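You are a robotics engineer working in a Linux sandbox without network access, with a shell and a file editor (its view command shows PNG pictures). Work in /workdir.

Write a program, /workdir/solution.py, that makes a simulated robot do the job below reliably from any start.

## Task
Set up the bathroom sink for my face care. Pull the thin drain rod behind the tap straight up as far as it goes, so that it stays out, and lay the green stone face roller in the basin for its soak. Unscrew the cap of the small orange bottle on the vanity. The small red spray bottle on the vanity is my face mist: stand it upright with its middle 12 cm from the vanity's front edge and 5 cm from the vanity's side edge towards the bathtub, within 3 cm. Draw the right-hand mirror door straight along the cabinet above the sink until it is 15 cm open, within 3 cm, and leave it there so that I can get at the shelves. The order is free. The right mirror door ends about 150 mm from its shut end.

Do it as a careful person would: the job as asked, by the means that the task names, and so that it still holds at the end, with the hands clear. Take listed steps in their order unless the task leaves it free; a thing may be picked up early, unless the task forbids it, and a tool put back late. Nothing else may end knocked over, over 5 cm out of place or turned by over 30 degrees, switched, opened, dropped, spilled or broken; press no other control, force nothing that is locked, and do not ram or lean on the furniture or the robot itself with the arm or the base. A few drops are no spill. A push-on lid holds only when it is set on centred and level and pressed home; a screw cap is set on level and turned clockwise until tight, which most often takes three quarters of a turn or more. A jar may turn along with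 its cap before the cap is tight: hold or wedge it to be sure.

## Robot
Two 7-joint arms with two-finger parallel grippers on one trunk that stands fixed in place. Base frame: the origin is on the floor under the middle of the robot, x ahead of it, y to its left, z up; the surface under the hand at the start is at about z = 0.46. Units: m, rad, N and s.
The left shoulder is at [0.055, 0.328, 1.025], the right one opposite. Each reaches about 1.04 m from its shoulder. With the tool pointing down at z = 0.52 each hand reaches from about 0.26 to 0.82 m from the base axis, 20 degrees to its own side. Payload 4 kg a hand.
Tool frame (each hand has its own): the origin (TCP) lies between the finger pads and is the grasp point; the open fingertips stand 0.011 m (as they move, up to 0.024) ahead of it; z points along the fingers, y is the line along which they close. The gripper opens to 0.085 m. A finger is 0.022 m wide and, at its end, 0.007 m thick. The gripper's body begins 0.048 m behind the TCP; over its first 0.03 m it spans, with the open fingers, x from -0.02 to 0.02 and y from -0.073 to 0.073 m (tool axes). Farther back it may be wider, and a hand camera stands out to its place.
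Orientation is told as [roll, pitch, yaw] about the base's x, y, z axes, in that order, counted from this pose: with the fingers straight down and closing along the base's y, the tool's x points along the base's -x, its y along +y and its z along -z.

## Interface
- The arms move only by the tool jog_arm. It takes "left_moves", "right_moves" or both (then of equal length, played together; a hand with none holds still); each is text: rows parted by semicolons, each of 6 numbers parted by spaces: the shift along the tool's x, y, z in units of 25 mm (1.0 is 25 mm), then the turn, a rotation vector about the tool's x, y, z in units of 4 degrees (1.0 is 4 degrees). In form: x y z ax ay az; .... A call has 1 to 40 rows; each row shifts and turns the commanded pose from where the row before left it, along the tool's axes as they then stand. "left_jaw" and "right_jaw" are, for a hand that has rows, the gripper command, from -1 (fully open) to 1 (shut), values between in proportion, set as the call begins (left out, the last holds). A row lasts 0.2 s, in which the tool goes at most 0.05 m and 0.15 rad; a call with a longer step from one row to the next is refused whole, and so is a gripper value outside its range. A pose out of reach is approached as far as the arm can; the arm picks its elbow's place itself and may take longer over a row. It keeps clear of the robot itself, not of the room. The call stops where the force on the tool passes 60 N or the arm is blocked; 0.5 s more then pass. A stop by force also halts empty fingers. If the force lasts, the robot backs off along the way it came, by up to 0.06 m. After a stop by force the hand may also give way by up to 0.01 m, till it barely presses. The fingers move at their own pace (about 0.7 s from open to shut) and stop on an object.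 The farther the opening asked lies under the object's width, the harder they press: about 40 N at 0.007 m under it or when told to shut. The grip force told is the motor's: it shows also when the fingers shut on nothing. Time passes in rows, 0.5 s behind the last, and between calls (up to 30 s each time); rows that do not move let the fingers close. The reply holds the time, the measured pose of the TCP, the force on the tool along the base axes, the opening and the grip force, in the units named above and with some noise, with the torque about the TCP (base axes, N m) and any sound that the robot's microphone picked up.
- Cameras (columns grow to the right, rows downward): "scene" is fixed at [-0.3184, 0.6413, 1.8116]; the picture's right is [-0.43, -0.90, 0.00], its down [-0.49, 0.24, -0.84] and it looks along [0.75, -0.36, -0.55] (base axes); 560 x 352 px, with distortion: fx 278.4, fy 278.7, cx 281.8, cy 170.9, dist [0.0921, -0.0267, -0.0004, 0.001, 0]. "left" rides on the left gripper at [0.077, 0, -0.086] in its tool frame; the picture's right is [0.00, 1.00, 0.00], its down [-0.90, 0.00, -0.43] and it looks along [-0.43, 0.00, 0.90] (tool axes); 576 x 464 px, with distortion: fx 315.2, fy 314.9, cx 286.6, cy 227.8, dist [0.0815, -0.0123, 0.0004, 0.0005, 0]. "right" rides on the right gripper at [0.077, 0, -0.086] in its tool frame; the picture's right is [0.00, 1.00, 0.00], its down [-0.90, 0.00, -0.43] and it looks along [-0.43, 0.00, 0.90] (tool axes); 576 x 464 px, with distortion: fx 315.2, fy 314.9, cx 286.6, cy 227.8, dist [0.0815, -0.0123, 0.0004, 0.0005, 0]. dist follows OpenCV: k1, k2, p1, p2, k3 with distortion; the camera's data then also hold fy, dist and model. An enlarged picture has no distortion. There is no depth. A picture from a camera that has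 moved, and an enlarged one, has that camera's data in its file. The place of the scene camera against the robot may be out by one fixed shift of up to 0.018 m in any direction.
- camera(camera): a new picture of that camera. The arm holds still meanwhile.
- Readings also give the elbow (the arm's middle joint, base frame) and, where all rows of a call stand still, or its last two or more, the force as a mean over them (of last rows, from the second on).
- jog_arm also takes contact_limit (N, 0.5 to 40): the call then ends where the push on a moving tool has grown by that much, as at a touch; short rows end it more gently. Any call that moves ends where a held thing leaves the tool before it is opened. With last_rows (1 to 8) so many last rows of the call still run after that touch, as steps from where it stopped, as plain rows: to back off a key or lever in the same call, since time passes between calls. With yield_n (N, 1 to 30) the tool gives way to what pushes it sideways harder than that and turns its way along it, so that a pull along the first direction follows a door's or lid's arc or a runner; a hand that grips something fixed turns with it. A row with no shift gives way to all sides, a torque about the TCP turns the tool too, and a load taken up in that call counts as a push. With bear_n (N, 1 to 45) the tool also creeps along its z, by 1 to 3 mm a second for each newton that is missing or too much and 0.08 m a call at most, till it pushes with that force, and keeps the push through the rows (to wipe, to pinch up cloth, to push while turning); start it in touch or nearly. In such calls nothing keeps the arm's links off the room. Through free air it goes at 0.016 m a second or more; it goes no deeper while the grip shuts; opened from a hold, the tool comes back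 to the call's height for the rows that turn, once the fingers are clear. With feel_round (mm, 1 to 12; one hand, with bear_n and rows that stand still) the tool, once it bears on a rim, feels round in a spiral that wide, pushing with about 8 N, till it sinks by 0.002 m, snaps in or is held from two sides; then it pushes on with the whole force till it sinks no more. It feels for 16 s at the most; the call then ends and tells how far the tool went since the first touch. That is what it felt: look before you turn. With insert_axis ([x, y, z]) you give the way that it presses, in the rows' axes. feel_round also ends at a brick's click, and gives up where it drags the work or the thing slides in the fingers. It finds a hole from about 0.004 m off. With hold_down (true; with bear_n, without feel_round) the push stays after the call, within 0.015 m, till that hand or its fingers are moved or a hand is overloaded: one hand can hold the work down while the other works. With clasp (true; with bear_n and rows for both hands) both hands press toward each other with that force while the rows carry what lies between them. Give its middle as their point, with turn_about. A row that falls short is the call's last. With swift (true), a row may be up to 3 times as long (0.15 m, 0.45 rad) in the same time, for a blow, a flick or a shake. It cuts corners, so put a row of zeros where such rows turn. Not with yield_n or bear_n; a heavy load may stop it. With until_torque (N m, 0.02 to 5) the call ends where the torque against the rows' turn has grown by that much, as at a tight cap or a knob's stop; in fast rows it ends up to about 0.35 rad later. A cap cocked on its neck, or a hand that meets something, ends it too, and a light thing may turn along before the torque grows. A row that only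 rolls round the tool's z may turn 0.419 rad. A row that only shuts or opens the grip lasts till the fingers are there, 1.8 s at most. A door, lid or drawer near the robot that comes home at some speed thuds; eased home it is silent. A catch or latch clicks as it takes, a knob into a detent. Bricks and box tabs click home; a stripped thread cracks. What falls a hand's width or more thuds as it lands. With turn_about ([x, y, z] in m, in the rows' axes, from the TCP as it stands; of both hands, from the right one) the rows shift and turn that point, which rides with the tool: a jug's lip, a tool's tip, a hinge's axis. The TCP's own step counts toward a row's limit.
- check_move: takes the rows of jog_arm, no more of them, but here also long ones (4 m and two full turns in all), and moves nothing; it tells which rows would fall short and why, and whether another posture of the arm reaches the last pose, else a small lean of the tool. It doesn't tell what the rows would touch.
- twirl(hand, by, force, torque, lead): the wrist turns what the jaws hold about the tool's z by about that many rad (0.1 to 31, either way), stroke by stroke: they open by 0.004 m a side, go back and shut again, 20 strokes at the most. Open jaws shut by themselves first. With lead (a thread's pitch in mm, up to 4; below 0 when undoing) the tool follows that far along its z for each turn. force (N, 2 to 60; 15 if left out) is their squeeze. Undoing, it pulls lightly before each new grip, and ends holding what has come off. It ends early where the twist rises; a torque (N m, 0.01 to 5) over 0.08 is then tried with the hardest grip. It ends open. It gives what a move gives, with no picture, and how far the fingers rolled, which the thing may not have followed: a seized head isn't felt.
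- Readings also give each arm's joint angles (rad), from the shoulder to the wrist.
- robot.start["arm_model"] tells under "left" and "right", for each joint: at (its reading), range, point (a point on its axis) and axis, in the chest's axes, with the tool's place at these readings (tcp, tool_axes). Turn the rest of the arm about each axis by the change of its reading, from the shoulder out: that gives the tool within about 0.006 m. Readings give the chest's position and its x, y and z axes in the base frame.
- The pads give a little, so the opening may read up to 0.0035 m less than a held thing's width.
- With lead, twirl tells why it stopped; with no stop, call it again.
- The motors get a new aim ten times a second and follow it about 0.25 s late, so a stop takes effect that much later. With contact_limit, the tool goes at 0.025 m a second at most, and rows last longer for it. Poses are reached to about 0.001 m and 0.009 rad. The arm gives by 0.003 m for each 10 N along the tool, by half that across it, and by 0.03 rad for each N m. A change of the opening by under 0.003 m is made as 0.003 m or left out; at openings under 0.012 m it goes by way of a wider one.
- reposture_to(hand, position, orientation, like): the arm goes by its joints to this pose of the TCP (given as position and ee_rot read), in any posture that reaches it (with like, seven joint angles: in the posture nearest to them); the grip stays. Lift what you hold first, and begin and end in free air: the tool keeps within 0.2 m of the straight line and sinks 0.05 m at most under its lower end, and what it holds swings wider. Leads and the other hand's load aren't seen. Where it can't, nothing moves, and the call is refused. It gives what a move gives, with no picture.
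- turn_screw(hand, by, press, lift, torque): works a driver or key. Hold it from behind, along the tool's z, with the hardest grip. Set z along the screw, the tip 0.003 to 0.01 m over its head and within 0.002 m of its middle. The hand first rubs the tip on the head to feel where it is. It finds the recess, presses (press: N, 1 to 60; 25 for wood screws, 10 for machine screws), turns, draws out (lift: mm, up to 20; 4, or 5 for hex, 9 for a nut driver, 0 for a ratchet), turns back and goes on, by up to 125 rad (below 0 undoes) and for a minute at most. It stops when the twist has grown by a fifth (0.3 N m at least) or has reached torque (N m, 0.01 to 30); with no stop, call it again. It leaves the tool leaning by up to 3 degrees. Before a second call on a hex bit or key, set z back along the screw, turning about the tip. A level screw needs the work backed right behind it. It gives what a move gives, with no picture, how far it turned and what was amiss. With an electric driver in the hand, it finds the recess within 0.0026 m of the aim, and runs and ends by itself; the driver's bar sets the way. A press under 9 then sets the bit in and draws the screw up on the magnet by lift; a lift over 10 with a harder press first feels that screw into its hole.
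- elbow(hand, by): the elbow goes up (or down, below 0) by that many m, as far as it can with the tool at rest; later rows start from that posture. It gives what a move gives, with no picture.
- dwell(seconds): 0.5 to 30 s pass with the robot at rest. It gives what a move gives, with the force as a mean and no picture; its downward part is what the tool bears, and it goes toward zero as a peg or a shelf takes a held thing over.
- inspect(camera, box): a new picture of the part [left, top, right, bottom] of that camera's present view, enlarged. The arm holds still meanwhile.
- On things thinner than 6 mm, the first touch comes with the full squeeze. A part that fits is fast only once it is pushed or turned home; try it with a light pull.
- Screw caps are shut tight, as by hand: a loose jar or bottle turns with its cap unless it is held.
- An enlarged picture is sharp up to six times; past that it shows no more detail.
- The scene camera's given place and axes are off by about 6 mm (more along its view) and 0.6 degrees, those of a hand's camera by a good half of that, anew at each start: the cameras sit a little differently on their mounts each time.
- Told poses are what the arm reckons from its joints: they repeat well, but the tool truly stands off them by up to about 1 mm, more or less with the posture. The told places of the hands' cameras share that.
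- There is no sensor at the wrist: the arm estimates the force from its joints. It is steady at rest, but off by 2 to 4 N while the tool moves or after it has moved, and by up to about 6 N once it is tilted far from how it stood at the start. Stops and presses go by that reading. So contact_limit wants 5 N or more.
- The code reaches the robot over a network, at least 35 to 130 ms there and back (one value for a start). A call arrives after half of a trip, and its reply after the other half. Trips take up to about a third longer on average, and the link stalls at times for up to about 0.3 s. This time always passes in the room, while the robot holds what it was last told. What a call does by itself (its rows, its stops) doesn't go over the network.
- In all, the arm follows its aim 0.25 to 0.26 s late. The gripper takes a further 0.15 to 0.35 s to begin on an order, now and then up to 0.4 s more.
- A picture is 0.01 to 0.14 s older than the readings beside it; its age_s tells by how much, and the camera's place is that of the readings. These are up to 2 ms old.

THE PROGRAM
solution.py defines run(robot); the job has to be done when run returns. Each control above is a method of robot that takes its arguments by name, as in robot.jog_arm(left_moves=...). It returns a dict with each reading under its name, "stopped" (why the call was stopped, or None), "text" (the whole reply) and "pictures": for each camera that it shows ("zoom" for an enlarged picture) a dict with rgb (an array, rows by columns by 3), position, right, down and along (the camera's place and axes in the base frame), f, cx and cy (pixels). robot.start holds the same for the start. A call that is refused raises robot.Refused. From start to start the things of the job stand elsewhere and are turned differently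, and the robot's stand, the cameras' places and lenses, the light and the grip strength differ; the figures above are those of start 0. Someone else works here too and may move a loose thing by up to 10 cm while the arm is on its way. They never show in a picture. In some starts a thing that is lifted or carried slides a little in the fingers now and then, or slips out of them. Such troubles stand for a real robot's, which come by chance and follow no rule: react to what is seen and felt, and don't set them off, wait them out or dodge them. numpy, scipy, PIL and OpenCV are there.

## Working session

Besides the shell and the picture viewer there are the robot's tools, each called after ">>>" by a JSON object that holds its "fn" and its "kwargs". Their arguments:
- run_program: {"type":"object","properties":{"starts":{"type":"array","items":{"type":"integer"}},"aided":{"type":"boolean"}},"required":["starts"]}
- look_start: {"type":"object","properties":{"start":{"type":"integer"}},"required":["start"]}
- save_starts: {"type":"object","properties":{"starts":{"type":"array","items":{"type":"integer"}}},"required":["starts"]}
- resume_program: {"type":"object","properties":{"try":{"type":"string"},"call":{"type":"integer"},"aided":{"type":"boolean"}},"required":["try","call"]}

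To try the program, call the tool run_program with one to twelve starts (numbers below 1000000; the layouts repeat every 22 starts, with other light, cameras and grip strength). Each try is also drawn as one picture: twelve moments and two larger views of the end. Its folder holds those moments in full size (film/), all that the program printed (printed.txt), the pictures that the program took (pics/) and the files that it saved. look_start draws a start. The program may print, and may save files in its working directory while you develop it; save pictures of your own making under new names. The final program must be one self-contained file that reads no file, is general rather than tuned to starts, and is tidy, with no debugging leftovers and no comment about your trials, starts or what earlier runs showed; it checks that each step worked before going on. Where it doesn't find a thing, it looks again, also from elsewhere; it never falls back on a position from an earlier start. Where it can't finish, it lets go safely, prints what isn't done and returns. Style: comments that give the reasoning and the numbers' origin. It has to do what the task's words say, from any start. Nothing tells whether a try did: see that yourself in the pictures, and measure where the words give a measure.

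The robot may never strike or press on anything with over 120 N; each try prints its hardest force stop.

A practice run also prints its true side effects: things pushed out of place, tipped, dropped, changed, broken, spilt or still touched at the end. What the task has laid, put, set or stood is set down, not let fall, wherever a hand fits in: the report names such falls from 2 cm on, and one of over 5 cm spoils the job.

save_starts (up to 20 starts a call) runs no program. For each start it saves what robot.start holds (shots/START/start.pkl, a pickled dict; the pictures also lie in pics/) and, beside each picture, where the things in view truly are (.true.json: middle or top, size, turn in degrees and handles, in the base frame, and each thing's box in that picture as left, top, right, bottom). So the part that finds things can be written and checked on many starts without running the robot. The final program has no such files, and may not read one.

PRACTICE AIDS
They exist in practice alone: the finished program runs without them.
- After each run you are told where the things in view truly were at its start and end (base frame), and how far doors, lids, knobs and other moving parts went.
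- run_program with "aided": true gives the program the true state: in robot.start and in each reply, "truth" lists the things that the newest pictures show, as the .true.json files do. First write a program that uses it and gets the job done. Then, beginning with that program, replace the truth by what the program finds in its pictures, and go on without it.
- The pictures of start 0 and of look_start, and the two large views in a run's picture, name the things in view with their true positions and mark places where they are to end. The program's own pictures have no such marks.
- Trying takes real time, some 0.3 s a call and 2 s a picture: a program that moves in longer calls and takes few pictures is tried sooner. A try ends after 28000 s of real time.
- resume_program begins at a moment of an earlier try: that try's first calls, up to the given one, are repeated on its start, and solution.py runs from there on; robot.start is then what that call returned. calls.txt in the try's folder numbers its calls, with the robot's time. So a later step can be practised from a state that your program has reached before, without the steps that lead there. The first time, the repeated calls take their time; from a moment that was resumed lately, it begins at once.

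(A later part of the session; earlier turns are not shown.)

>>> {"fn": "run_program", "kwargs": {"starts": [1,14,11,6], "aided": true}}

```text
start 1: the program ran to its end; ended at 283 s after 129 calls; force stops 0; side effects: none; picture: runs/015_start1/film.png
truly, at the start (base frame, m): pop-up drain rod middle [0.849, 0.489, 0.879], slid to -0.0 (shut 0.0, open 0.02); jade face roller middle [0.738, 0.083, 0.838], turned 135.0 degrees; bathroom sink top [0.716, 0.337, 0.706], turned 45.0 degrees; right mirror door middle [0.875, 0.407, 1.505], slid to 0.0 (shut 0.0, open 0.27); travel shower gel middle [0.866, 0.117, 0.869], turned 96.0 degrees; face mist bottle middle [0.552, 0.573, 0.87], turned -25.0 degrees; vanity far corner top [0.435, 0.442, 0.829], turned 45.0 degrees; hand soap pump middle [0.627, 0.561, 0.997], slid to -0.0 (shut 0.0, open 0.014); face mist spray button middle [0.552, 0.573, 0.919], slid to -0.0 (shut 0.0, open 0.005); body lotion pump middle [0.623, 0.646, 1.047], slid to -0.0 (shut 0.0, open 0.014); hand soap bottle middle [0.626, 0.57, 0.899], turned 5.0 degrees
truly, at the end (base frame, m): pop-up drain rod middle [0.849, 0.489, 0.899], slid to 0.02 (shut 0.0, open 0.02); jade face roller middle [0.704, 0.324, 0.718], turned 134.0 degrees; bathroom sink top [0.716, 0.337, 0.706], turned 45.0 degrees; right mirror door middle [0.771, 0.512, 1.505], slid to 0.1481 (shut 0.0, open 0.27); travel shower gel middle [0.667, 0.104, 0.869], turned 96.0 degrees; face mist bottle middle [0.444, 0.447, 0.87], turned -25.0 degrees; vanity far corner top [0.435, 0.442, 0.829], turned 45.0 degrees; hand soap pump middle [0.627, 0.561, 0.997], slid to -0.0 (shut 0.0, open 0.014); travel shower gel cap middle [0.667, 0.104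, 0.907], turned 96.0 degrees; travel sun lotion middle [0.894, 0.463, 1.365], turned -37.0 degrees; travel shampoo middle [0.926, 0.427, 1.365], turned -54.0 degrees; travel sun lotion cap middle [0.894, 0.463, 1.403], turned -37.0 degrees; travel shampoo cap middle [0.926, 0.427, 1.403], turned -54.0 degrees; beard wash pump middle [0.96, 0.36, 0.997], slid to -0.0 (shut 0.0, open 0.014); body lotion pump middle [0.623, 0.646, 1.047], slid to -0.0 (shut 0.0, open 0.014); hair dryer plug middle [1.025, 0.382, 1.156], turned -45.0 degrees
truly, parts that move: pop-up drain rod slides from 0 (shut) to 20 (open) mm: -0 at the start, -0 to 20 on the way, 20 at the end; right mirror door slides from 0 (shut) to 270 (open) mm: 0 at the start, 0 to 148.1 on the way, 148.1 at the end; hand soap pump slides from 0 (shut) to 14 (open) mm: -0 at the start, -0 to -0 on the way, -0 at the end; face mist spray button slides from 0 (shut) to 5 (open) mm: -0 at the start, -0 to -0 on the way, -0 at the end; body lotion pump slides from 0 (shut) to 14 (open) mm: -0 at the start, -0 to -0 on the way, -0 at the end; beard wash pump slides from 0 (shut) to 14 (open) mm: -0 at the start, -0 to -0 on the way, -0 at the end; water spray trigger turns from 0 (shut) to 22 (open) degrees: -0 at the start, -0 to -0 on the way, -0 at the end; cold sink handle turns from 0 (shut) to 70 (open) degrees: 0 at the start, 0 to 0 on the way, 0 at the end
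85] share 0.69 [-0.0069  0.003 ]
   seen gel [-0.0531 -0.261   0.829 ] err mm [-1.1 -0.8] t 73.6
   roller 0.134 0.027 0.00136
   seen roller [-0.1676 -0.1957  0.829 ] err mm [-1.  -1.9] t 73.6
take roller left 0.0119 [1.5545 1.8394 0.4   ] [-0.0038 -0.4986 -0.8668] [ 0.0021 -0.8668  0.4986]
set down True [-0.     -0.0004  0.0198] [ 0.1412  0.4244 -0.2   ] 0.0119
   roller 0.132 0.026 0.00128
in basin [-0.0203  0.      0.706 ]
   bottle score red [0.72] share 0.09 [-0.0036  0.0008]
   bottle score red [0.79] share 0.86 [0.0008 0.    ]
   seen mist [0.0502 0.285  0.829 ] err mm [2.1 0.6] t 112.3
   bottle score red [0.89] share 0.46 [ 0.0075 -0.0021]
   seen mist [0.0525 0.2841 0.829 ] err mm [ 4.4 -0.2] t 127.0
   bottle score red [0.77] share 0.54 [ 0.0016 -0.001 ]
   seen mist [0.0464 0.286  0.829 ] err mm [-1.7  1.7] t 128.3
take mist bottle left 0.0348 [0.8483 0.4248 0.2   ] [ 0.169  -0.0458 -0.9846] [-0.9502  0.2577 -0.1751]
set down True [ 0.0001 -0.0006  0.0055] [ 1.0596  1.7684 -1.    ] 0.0348
   bottle score red [0.81] share 0.54 [ 0.0082 -0.0002]
   seen mist [-0.1132  0.2702  0.829 ] err mm [ 4.2 -1.3] t 142.0
work spot [-0.2   -0.13   0.829]
   bottle score orange [0.88] share 0.6 [-0.0075  0.004 ]
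   seen gel [-0.0495 -0.262   0.829 ] err mm [ 2.4 -1.8] t 161.3
   bottle score orange [0.91] share 0.57 [-0.0071  0.0039]
   seen gel [-0.0499 -0.2619  0.829 ] err mm [ 2.  -1.7] t 163.1
take gel bottle left 0.0324 [ 1.1306  1.2735 -1.5   ] [ 0.5557 -0.3228 -0.7661] [ 0.6636 -0.3828  0.6427]
set down True [ 0.     -0.0002  0.0054] [-0.0712  0.7778  1.4   ] 0.0324
   bottle score orange [0.87] share 0.5 [-0.007   0.0044]
   seen gel [-0.2    -0.1304  0.829 ] err mm [ 1.9 -1.7] t 177.4
   TRAVEL again True
   TRAVEL again True
   TRAVEL again True
   TRAVEL again True
   TRAVEL again True
   TRAVEL again True
   TRAVEL again True
   TRAVEL again True
Trouble with the orange bottle: no clear way leads there.
work spot [-0.2    -0.1304  0.829 ]
   TRAVEL again True
   TRAVEL again True
   TRAVEL again True
   TRAVEL again True
   TRAVEL again True
   TRAVEL again True
   TRAVEL again True
   TRAVEL again True
Trouble with the orange bottle: no clear way leads there.
work spot [-0.2    -0.1304  0.829 ]
   TRAVEL again True
   TRAVEL again True
   TRAVEL again True
   TRAVEL again True
   TRAVEL again True
   TRAVEL again True
   TRAVEL again True
   TRAVEL again True
Trouble with the orange bottle: no clear way leads there.
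Not done: the orange bottle.

start 14: the program ran to its end; ended at 717 s after 310 calls; force stops 0; side effects: travel shower gel tipped; travel shower gel was pushed out of place; picture: runs/015_start14/film.png
truly, at the start (base frame, m): jade face roller middle [0.145, -0.641, 0.838], turned 4.0 degrees; bathroom sink top [0.408, -0.646, 0.706], turned -45.0 degrees; right mirror door middle [0.478, -0.805, 1.505], slid to 0.0 (shut 0.0, open 0.27); travel shower gel middle [0.199, -0.796, 0.869], turned -31.0 degrees; face mist bottle middle [0.644, -0.482, 0.87], turned -115.0 degrees; vanity far corner top [0.513, -0.364, 0.829], turned -45.0 degrees; hand soap pump middle [0.631, -0.557, 0.997], slid to -0.0 (shut 0.0, open 0.014); face mist spray button middle [0.644, -0.482, 0.919], slid to -0.0 (shut 0.0, open 0.005); body lotion pump middle [0.717, -0.553, 1.047], slid to -0.0 (shut 0.0, open 0.014); hand soap bottle middle [0.641, -0.556, 0.899], turned -85.0 degrees
truly, at the end (base frame, m): pop-up drain rod middle [0.559, -0.779, 0.899], slid to 0.02 (shut 0.0, open 0.02); jade face roller middle [0.452, -0.631, 0.722], turned -122.0 degrees; bathroom sink top [0.408, -0.646, 0.706], turned -45.0 degrees; right mirror door middle [0.583, -0.699, 1.505], slid to 0.1493 (shut 0.0, open 0.27); travel shower gel middle [0.141, -0.711, 0.845], turned -2.0 degrees; face mist bottle middle [0.644, -0.482, 0.87], turned -115.0 degrees; vanity far corner top [0.513, -0.364, 0.829], turned -45.0 degrees; travel hair mask middle [0.57, -0.786, 1.365], turned -124.0 degrees; hand soap pump middle [0.631, -0.557, 0.997], slid to -0.0 (shut 0.0, open 0.014); travel sun lotion middle [0.534, -0.823, 1.365], turned -127.0 degrees; travel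 shampoo middle [0.498, -0.855, 1.365], turned -144.0 degrees; travel hair mask cap middle [0.57, -0.786, 1.403], turned -124.0 degrees; travel sun lotion cap middle [0.534, -0.823, 1.403], turned -127.0 degrees; travel shampoo cap middle [0.498, -0.855, 1.403], turned -144.0 degrees; beard wash pump middle [0.43, -0.889, 0.997], slid to -0.0 (shut 0.0, open 0.014); hair dryer plug middle [0.452, -0.954, 1.156], turned -135.0 degrees
truly, parts that move: right mirror door slides from 0 (shut) to 270 (open) mm: 0 at the start, 0 to 149.3 on the way, 149.3 at the end; hand soap pump slides from 0 (shut) to 14 (open) mm: -0 at the start, -0 to -0 on the way, -0 at the end; face mist spray button slides from 0 (shut) to 5 (open) mm: -0 at the start, -0 to -0 on the way, -0 at the end; body lotion pump slides from 0 (shut) to 14 (open) mm: -0 at the start, -0 to -0 on the way, -0 at the end; beard wash pump slides from 0 (shut) to 14 (open) mm: -0 at the start, -0 to -0 on the way, -0 at the end; cold sink handle turns from 0 (shut) to 70 (open) degrees: 0 at the start, 0 to 0 on the way, 0 at the end; hot sink handle turns from 0 (shut) to 70 (open) degrees: 0 at the start, 0 to 0 on the way, 0 at the end; pop-up drain rod slides from 0 (shut) to 20 (open) mm: -0 at the start, -0 to 20 on the way, 20 at the end
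29 -2.    ] [ 0.4835 -0.8408 -0.2433] [ 0.1193 -0.2121  0.9699]
mount left [-0.0014 -0.      0.0294  0.     -0.     -0.0008] 0.20121951219512196
   bottle score orange [0.94, 0.81] share 0.27 [ 0.002  -0.0024]
   seen gel [-0.197  -0.1896  0.829 ] err mm [ 1.4 -1.3] t 339.6
take cap right 0.0228 [-0.7755 -0.7801  1.5   ] [ 0.0033  0.0042 -1.    ] [ 0.5   -0.866 -0.002]
fingers rolled: -15.533
strokes: 6 (array([0.0009, 0.001 , 0.0058]), array([-0.0055, -0.0056,  2.9211])) [ 0.3571 -1.201   0.8   ] [-1.9728 -2.41   -1.6   ]
fingers rolled: -12.566
strokes: 5 (array([ 0.0039, -0.0009,  0.0121]), array([-0.0057,  0.0039,  3.1081])) [-0.2098 -0.7784 -0.8   ] [-0.1351 -2.1217 -1.8   ]
fingers rolled: -12.566
strokes: 6 (array([ 0.0052, -0.0018,  0.0206]), array([-0.0094,  0.0107,  3.0991])) [-0.4238 -0.1427 -0.2   ] [-0.9824 -2.5485 -2.4   ]
Trouble with the orange bottle: the cap doesn't come off.
work spot [-0.197  -0.1896  0.829 ]
mount left [ 0.0009 -0.0036  0.001   0.001  -0.018  -0.0008] 0.8449612403100775
   bottle score orange [0.98] share 0.54 [ 0.0114 -0.0101]
   seen gel [-0.1554 -0.2179  0.829 ] err mm [-13.7  16.9] t 641.6
Trouble with the orange bottle: no clear posture reaches it.
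work spot [-0.2   -0.19   0.829]
   bottle score red [0.91] share 0.97 [0.0114 0.0294]
   seen mist [0.0576 0.2976 0.829 ] err mm [ 7.1 14.2] t 677.2
   bottle score orange [0.69] share 0.22 [-0.0083 -0.0029]
   bottle score orange [0.77] share 0.51 [-0.008  -0.0152]
   seen gel [-0.13   -0.2338  0.829 ] err mm [11.7  1. ] t 682.8
   bottle score red [0.94] share 0.97 [0.0103 0.0255]
   seen mist [0.0587 0.2985 0.829 ] err mm [ 8.2 15.1] t 689.9
   bottle score orange [0.72] share 0.28 [-0.002   0.0045]
   seen gel [-0.148  -0.2295  0.829 ] err mm [-6.3  5.4] t 689.9
   bottle score red [0.91] share 0.98 [0.0086 0.0291]
   seen mist [0.0574 0.2979 0.829 ] err mm [ 6.9 14.5] t 693.5
   bottle score orange [0.74] share 0.13 [0.0057 0.0208]
   bottle score orange [0.7] share 0.48 [-0.0053 -0.0116]
   seen gel [-0.1297 -0.2344  0.829 ] err mm [12.   0.4] t 699.1
   bottle score red [0.91] share 0.97 [0.0079 0.0238]
   seen mist [0.0581 0.2972 0.829 ] err mm [ 7.6 13.9] t 706.6
   bottle score orange [0.74] share 0.16 [0.0069 0.0039]
   bottle score orange [0.61] share 0.46 [-0.0126 -0.0113]
   seen gel [-0.1284 -0.2347  0.829 ] err mm [13.2  0.1] t 712.8
Trouble with the orange bottle: the gel isn't found twice in the same place.
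Not done: the face mist, the orange bottle.

start 11: the program ran to its end; ended at 384 s after 200 calls; force stops 0; side effects: none; picture: runs/015_start11/film.png
truly, at the start (base frame, m): pop-up drain rod middle [0.846, 0.445, 0.879], slid to -0.0 (shut 0.0, open 0.02); jade face roller middle [0.48, 0.237, 0.838], turned 90.0 degrees; bathroom sink top [0.645, 0.432, 0.706], turned 0.0 degrees; right mirror door middle [0.807, 0.369, 1.505], slid to 0.0 (shut 0.0, open 0.27); travel shower gel middle [0.613, 0.14, 0.869], turned 175.0 degrees; face mist bottle middle [0.696, 0.715, 0.87], turned -70.0 degrees; vanity far corner top [0.52, 0.705, 0.829], turned 0.0 degrees; travel shower gel cap middle [0.613, 0.14, 0.907], turned 175.0 degrees; air freshener can middle [0.726, -0.268, 1.305], turned -89.0 degrees; mousse can middle [0.727, -0.201, 1.3], turned -101.0 degrees; body lotion bottle middle [0.747, -0.441, 1.293], turned -80.0 degrees; hair dryer middle [0.738, -0.386, 1.005], turned -90.0 degrees; foot balm tube middle [0.724, -0.539, 1.282], turned -77.0 degrees; fuchsia lipstick cap middle [0.735, -0.1, 1.02], turned 0.0 degrees
truly, at the end (base frame, m): pop-up drain rod middle [0.846, 0.445, 0.899], slid to 0.02 (shut 0.0, open 0.02); jade face roller middle [0.626, 0.429, 0.718], turned 91.0 degrees; bathroom sink top [0.645, 0.432, 0.706], turned 0.0 degrees; right mirror door middle [0.807, 0.517, 1.505], slid to 0.1481 (shut 0.0, open 0.27); travel shower gel middle [0.61, 0.134, 0.869], turned 171.0 degrees; face mist bottle middle [0.526, 0.702, 0.87], turned -71.0 degrees; vanity far corner top [0.52, 0.705, 0.829], turned 0.0 degrees; beard wash pump middle [0.833, 0.275, 0.997], slid to -0.0 (shut 0.0, open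 0.014); hair dryer plug middle [0.895, 0.245, 1.156], turned -90.0 degrees; hand soap pump middle [0.74, 0.653, 0.997], slid to -0.0 (shut 0.0, open 0.014); water spray trigger middle [0.773, 0.185, 0.96], turned to -0.0 degrees (shut 0.0, open 22.0); curling iron plug middle [0.898, 0.245, 1.07], turned -90.0 degrees; cold sink handle middle [0.813, 0.384, 0.888], turned to 0.0 degrees (shut 0.0, open 70.0); air freshener can middle [0.726, -0.268, 1.305], turned -89.0 degrees; travel shower gel cap middle [0.465, 0.253, 0.837], turned 157.0 degrees; hot sink handle middle [0.813, 0.506, 0.888], turned to 0.0 degrees (shut 0.0, open 70.0)
truly, parts that move: pop-up drain rod slides from 0 (shut) to 20 (open) mm: -0 at the start, -0 to 20 on the way, 20 at the end; right mirror door slides from 0 (shut) to 270 (open) mm: 0 at the start, 0 to 148.1 on the way, 148.1 at the end; water spray trigger turns from 0 (shut) to 22 (open) degrees: -0 at the start, -0 to -0 on the way, -0 at the end; beard wash pump slides from 0 (shut) to 14 (open) mm: -0 at the start, -0 to -0 on the way, -0 at the end; cold sink handle turns from 0 (shut) to 70 (open) degrees: 0 at the start, 0 to 0 on the way, 0 at the end; left mirror door slides from 0 (shut) to 270 (open) mm: 0 at the start, 0 to 0 on the way, 0 at the end; hand soap pump slides from 0 (shut) to 14 (open) mm: -0 at the start, -0 to -0 on the way, -0 at the end; face mist spray button slides from 0 (shut) to 5 (open) mm: -0 at the start, -0 to -0 on the way, -0 at the end
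score orange [0.99] share 0.36 [0.0012 0.0022]
   seen gel [-0.0342 -0.3052  0.829 ] err mm [ -1.5 -16.2] t 174.4
take gel bottle left 0.0325 [0.3984 1.7004 1.9   ] [ 0.0023 -0.4259 -0.9047] [-0.0007  0.9048 -0.4259]
set down True [-0.0002  0.0003  0.0057] [-1.0022  2.3991  1.2   ] 0.0325
   bottle score orange [1.0] share 0.42 [-0.0008 -0.0001]
   seen gel [-0.1432 -0.2459  0.829 ] err mm [ -1.3 -12.9] t 189.3
mount right [-0.0016 -0.0018 -0.0029  0.0004 -0.0002  0.004 ] 0.8548387096774194
   bottle score orange [1.0] share 0.66 [0.005  0.0016]
   seen gel [-0.143  -0.2326  0.829 ] err mm [-1.2  0.5] t 212.9
Trouble with the orange bottle: no clear posture reaches it.
work spot [-0.143  -0.2326  0.829 ]
   REFUSED right [-1.2048  0.2051 -1.2109  1.7625 -1.2924  1.1771 -2.5471] [-0.7465  0.5965 -1.1473  1.8856 -1.8628  0.8621 -2.5465]
   bottle score red [0.81] share 0.96 [-0.0009  0.0107]
   seen mist [-0.1221  0.2683  0.829 ] err mm [-1.8 -4.6] t 252.4
   bottle score orange [1.0] share 0.59 [0.0033 0.0036]
   seen gel [-0.1443 -0.2346  0.829 ] err mm [-2.5 -1.6] t 252.4
   bottle score red [0.81] share 0.95 [-0.0015  0.0322]
   seen mist [-0.1215  0.2708  0.829 ] err mm [-1.2 -2.1] t 255.1
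   bottle score orange [1.0] share 0.64 [0.0002 0.001 ]
   seen gel [-0.1442 -0.235   0.829 ] err mm [-2.4 -2. ] t 255.1
take gel bottle right 0.0325 [ 3.2984  1.7031 -1.5   ] [ 0.2501  0.9389 -0.2365] [0.0602 0.2287 0.9716]
   bottle score orange [0.77, 0.09] share 0.37 [0.0011 0.0077]
   seen gel [-0.1451 -0.2387  0.829 ] err mm [-2.3 -6.7] t 267.2
take cap left 0.0224 [1.5995 0.5015 0.8   ] [ 0.003   0.0033 -1.    ] [0.2612 0.9653 0.004 ]
fingers rolled: -8.378
strokes: 4
stopped: it has come off its thread and is still held (array([0.0019, 0.0041, 0.0089]), array([-0.0026, -0.006 ,  2.0915])) [0.0991 1.0001 0.3   ] [ 4.1987  1.4039 -3.7   ]
set down True [ 0.0007 -0.0002  0.0035] [-0.1    -0.0001  2.2   ] 0.0224
   bottle score orange [1.0] share 0.58 [ 0.0021 -0.0075]
   seen gel [-0.1431 -0.2415  0.829 ] err mm [-0.3 -9.5] t 362.0
   bottle score orange [0.97] share 0.39 [-0.0005 -0.0093]
   seen gel [-0.1435 -0.2427  0.829 ] err mm [ -0.7 -10.7] t 363.5
take gel bottle left 0.0319 [0.0987 1.4001 1.5   ] [ 0.0005 -0.1702 -0.9854] [-0.0027  0.9854 -0.1702]
set down True [-0.     -0.0007  0.0066] [-0.3026  2.7997  1.2   ] 0.0319
   bottle score orange [0.94] share 0.56 [-0.0028 -0.0046]
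   seen gel [-0.0362 -0.3044  0.829 ] err mm [-0.4 -9.4] t 378.3
All is done.

start 6: the program ran to its end; ended at 298 s after 135 calls; force stops 0; side effects: none; picture: runs/015_start6/film.png
truly, at the start (base frame, m): jade face roller middle [0.596, 0.224, 0.838], turned 135.0 degrees; bathroom sink top [0.575, 0.479, 0.706], turned 45.0 degrees; right mirror door middle [0.734, 0.549, 1.505], slid to 0.0 (shut 0.0, open 0.27); travel shower gel middle [0.677, 0.25, 0.869], turned -77.0 degrees; face mist bottle middle [0.411, 0.715, 0.87], turned -25.0 degrees; vanity far corner top [0.293, 0.583, 0.829], turned 45.0 degrees; shower curtain middle [0.269, 0.918, 1.027], its own corners [[0.141, 0.832, 0.2], [0.402, 1.036, 0.193], [0.341, 1.069, 1.85], [0.17, 0.898, 1.85]], 4% lying open; face mist spray button middle [0.411, 0.715, 0.919], slid to -0.0 (shut 0.0, open 0.005); hand soap pump middle [0.486, 0.702, 0.997], slid to -0.0 (shut 0.0, open 0.014); body lotion pump middle [0.482, 0.788, 1.047], slid to -0.0 (shut 0.0, open 0.014); hand soap bottle middle [0.485, 0.711, 0.899], turned 5.0 degrees; body lotion bottle middle [0.486, 0.793, 0.924], turned -40.0 degrees
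truly, at the end (base frame, m): pop-up drain rod middle [0.708, 0.63, 0.899], slid to 0.02 (shut 0.0, open 0.02); jade face roller middle [0.567, 0.464, 0.718], turned 135.0 degrees; bathroom sink top [0.575, 0.479, 0.706], turned 45.0 degrees; right mirror door middle [0.628, 0.655, 1.505], slid to 0.1503 (shut 0.0, open 0.27); travel shower gel middle [0.677, 0.25, 0.869], turned -77.0 degrees; face mist bottle middle [0.295, 0.581, 0.87], turned 5.0 degrees; vanity far corner top [0.293, 0.583, 0.829], turned 45.0 degrees; hand soap pump middle [0.486, 0.702, 0.997], slid to -0.0 (shut 0.0, open 0.014); travel sun lotion middle [0.753, 0.604, 1.365], turned -37.0 degrees; travel shampoo middle [0.784, 0.569, 1.365], turned -54.0 degrees; travel sun lotion cap middle [0.753, 0.604, 1.403], turned -37.0 degrees; travel shampoo cap middle [0.784, 0.569, 1.403], turned -54.0 degrees; face mist spray button middle [0.295, 0.581, 0.919], slid to -0.0 (shut 0.0, open 0.005); beard wash pump middle [0.819, 0.501, 0.997], slid to -0.0 (shut 0.0, open 0.014); body lotion pump middle [0.482, 0.788, 1.047], slid to -0.0 (shut 0.0, open 0.014); travel shower gel cap middle [0.677, 0.25, 0.907], turned -77.0 degrees
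truly, parts that move: right mirror door slides from 0 (shut) to 270 (open) mm: 0 at the start, 0 to 150.3 on the way, 150.3 at the end; face mist spray button slides from 0 (shut) to 5 (open) mm: -0 at the start, -0 to -0 on the way, -0 at the end; hand soap pump slides from 0 (shut) to 14 (open) mm: -0 at the start, -0 to -0 on the way, -0 at the end; body lotion pump slides from 0 (shut) to 14 (open) mm: -0 at the start, -0 to -0 on the way, -0 at the end; hot sink handle turns from 0 (shut) to 70 (open) degrees: 0 at the start, 0 to 0 on the way, 0 at the end; cold sink handle turns from 0 (shut) to 70 (open) degrees: 0 at the start, 0 to 0 on the way, 0 at the end; beard wash pump slides from 0 (shut) to 14 (open) mm: -0 at the start, -0 to -0 on the way, -0 at the end; water spray trigger turns from 0 (shut) to 22 (open) degrees: -0 at the start, -0 to -0 on the way, -0 at the end
[ 0.0012 -0.0009]
   seen gel [-0.0942 -0.2331  0.829 ] err mm [0.5 0.6] t 78.7
   roller 0.134 0.027 0.00134
   seen roller [-0.1685 -0.1957  0.829 ] err mm [ 1.7 -1.2] t 78.7
take roller left 0.0 [ 0.4928 -0.6381 -0.8   ] [ 0.0002 -0.4969 -0.8678] [-0.0032 -0.8678  0.4969]
Trouble with the face roller: the fingers shut to 0 mm, which isn't the roller.
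   bottle score orange [0.83] share 0.6 [-0.0032  0.003 ]
   seen gel [-0.0898 -0.237   0.829 ] err mm [ 4.8 -3.3] t 94.7
   roller 0.071 0.027 0.0006
   roller 0.131 0.027 0.00123
   seen roller [-0.2036 -0.1057  0.829 ] err mm [2.4 0.3] t 99.8
   roller 0.135 0.026 0.00133
   seen roller [-0.2035 -0.1034  0.829 ] err mm [2.4 2.6] t 106.0
   roller 0.137 0.026 0.00105
   seen roller [-0.2043 -0.1012  0.829 ] err mm [1.7 4.8] t 107.8
take roller left 0.012 [-0.4272 -0.8471 -0.4   ] [ 0.0108  0.2588 -0.9659] [-0.0402 -0.965  -0.259 ]
set down True [0.0001 0.0004 0.0199] [-0.0739 -0.919   1.9   ] 0.012
   roller 0.132 0.024 0.00121
in basin [-0.0175 -0.006   0.706 ]
   bottle score red [0.82] share 0.47 [ 0.0084 -0.0003]
   seen mist [0.0546 0.2823 0.829 ] err mm [ 6.8 -0.5] t 149.7
   bottle score red [0.86] share 0.42 [ 0.0085 -0.0026]
   seen mist [0.0545 0.2816 0.829 ] err mm [ 6.6 -1.2] t 172.1
   bottle score red [0.62] share 0.35 [ 0.0076 -0.0022]
   seen mist [0.0554 0.2812 0.829 ] err mm [ 7.6 -1.5] t 173.6
take mist bottle left 0.0348 [-0.2138 -0.4942 -1.7   ] [ 0.1692 -0.045  -0.9846] [-0.9515  0.253  -0.1751]
set down True [-0.0006  0.      0.0064] [0.6371 0.2099 0.    ] 0.0348
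   bottle score red [0.73] share 0.25 [-0.0029  0.0025]
   seen mist [-0.1051  0.2735  0.829 ] err mm [23.9  3. ] t 187.9
work spot [-0.0898 -0.237   0.829 ]
   TRAVEL again True
   TRAVEL again True
   TRAVEL again True
   TRAVEL again True
   TRAVEL again True
   TRAVEL again True
   TRAVEL again True
   TRAVEL again True
Trouble with the orange bottle: no clear way leads there.
work spot [-0.0898 -0.237   0.829 ]
   TRAVEL again True
   TRAVEL again True
   TRAVEL again True
   TRAVEL again True
   TRAVEL again True
   TRAVEL again True
   TRAVEL again True
   TRAVEL again True
Trouble with the orange bottle: no clear way leads there.
work spot [-0.0898 -0.237   0.829 ]
   TRAVEL again True
   TRAVEL again True
   TRAVEL again True
   TRAVEL again True
   TRAVEL again True
   TRAVEL again True
   TRAVEL again True
   TRAVEL again True
Trouble with the orange bottle: no clear way leads there.
Not done: the orange bottle.
```

```bash
cd /workdir && ls && wc -l src/*.py
```

```text
build.sh
dev_aid.py
dev_rep.py
dev_run.py
geo.py
mont.py
old_f_job.py
pics
runs
shots
sol.py
solution.py
src
start0
t_bar.py
t_cap.py
t_coarse.py
t_edges.py
t_fit.py
t_job.py
t_ns.py
t_rep.py
t_side.py
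t_van.py
t_wire.py
truth.py
v
xlib.py
   84 src/a_head.py
  101 src/b_geo.py
  340 src/c_see.py
  321 src/d_plan.py
  165 src/e_move.py
  564 src/f_job.py
   29 src/g_run.py
   11 src/y_debug.py
 1615 total
```

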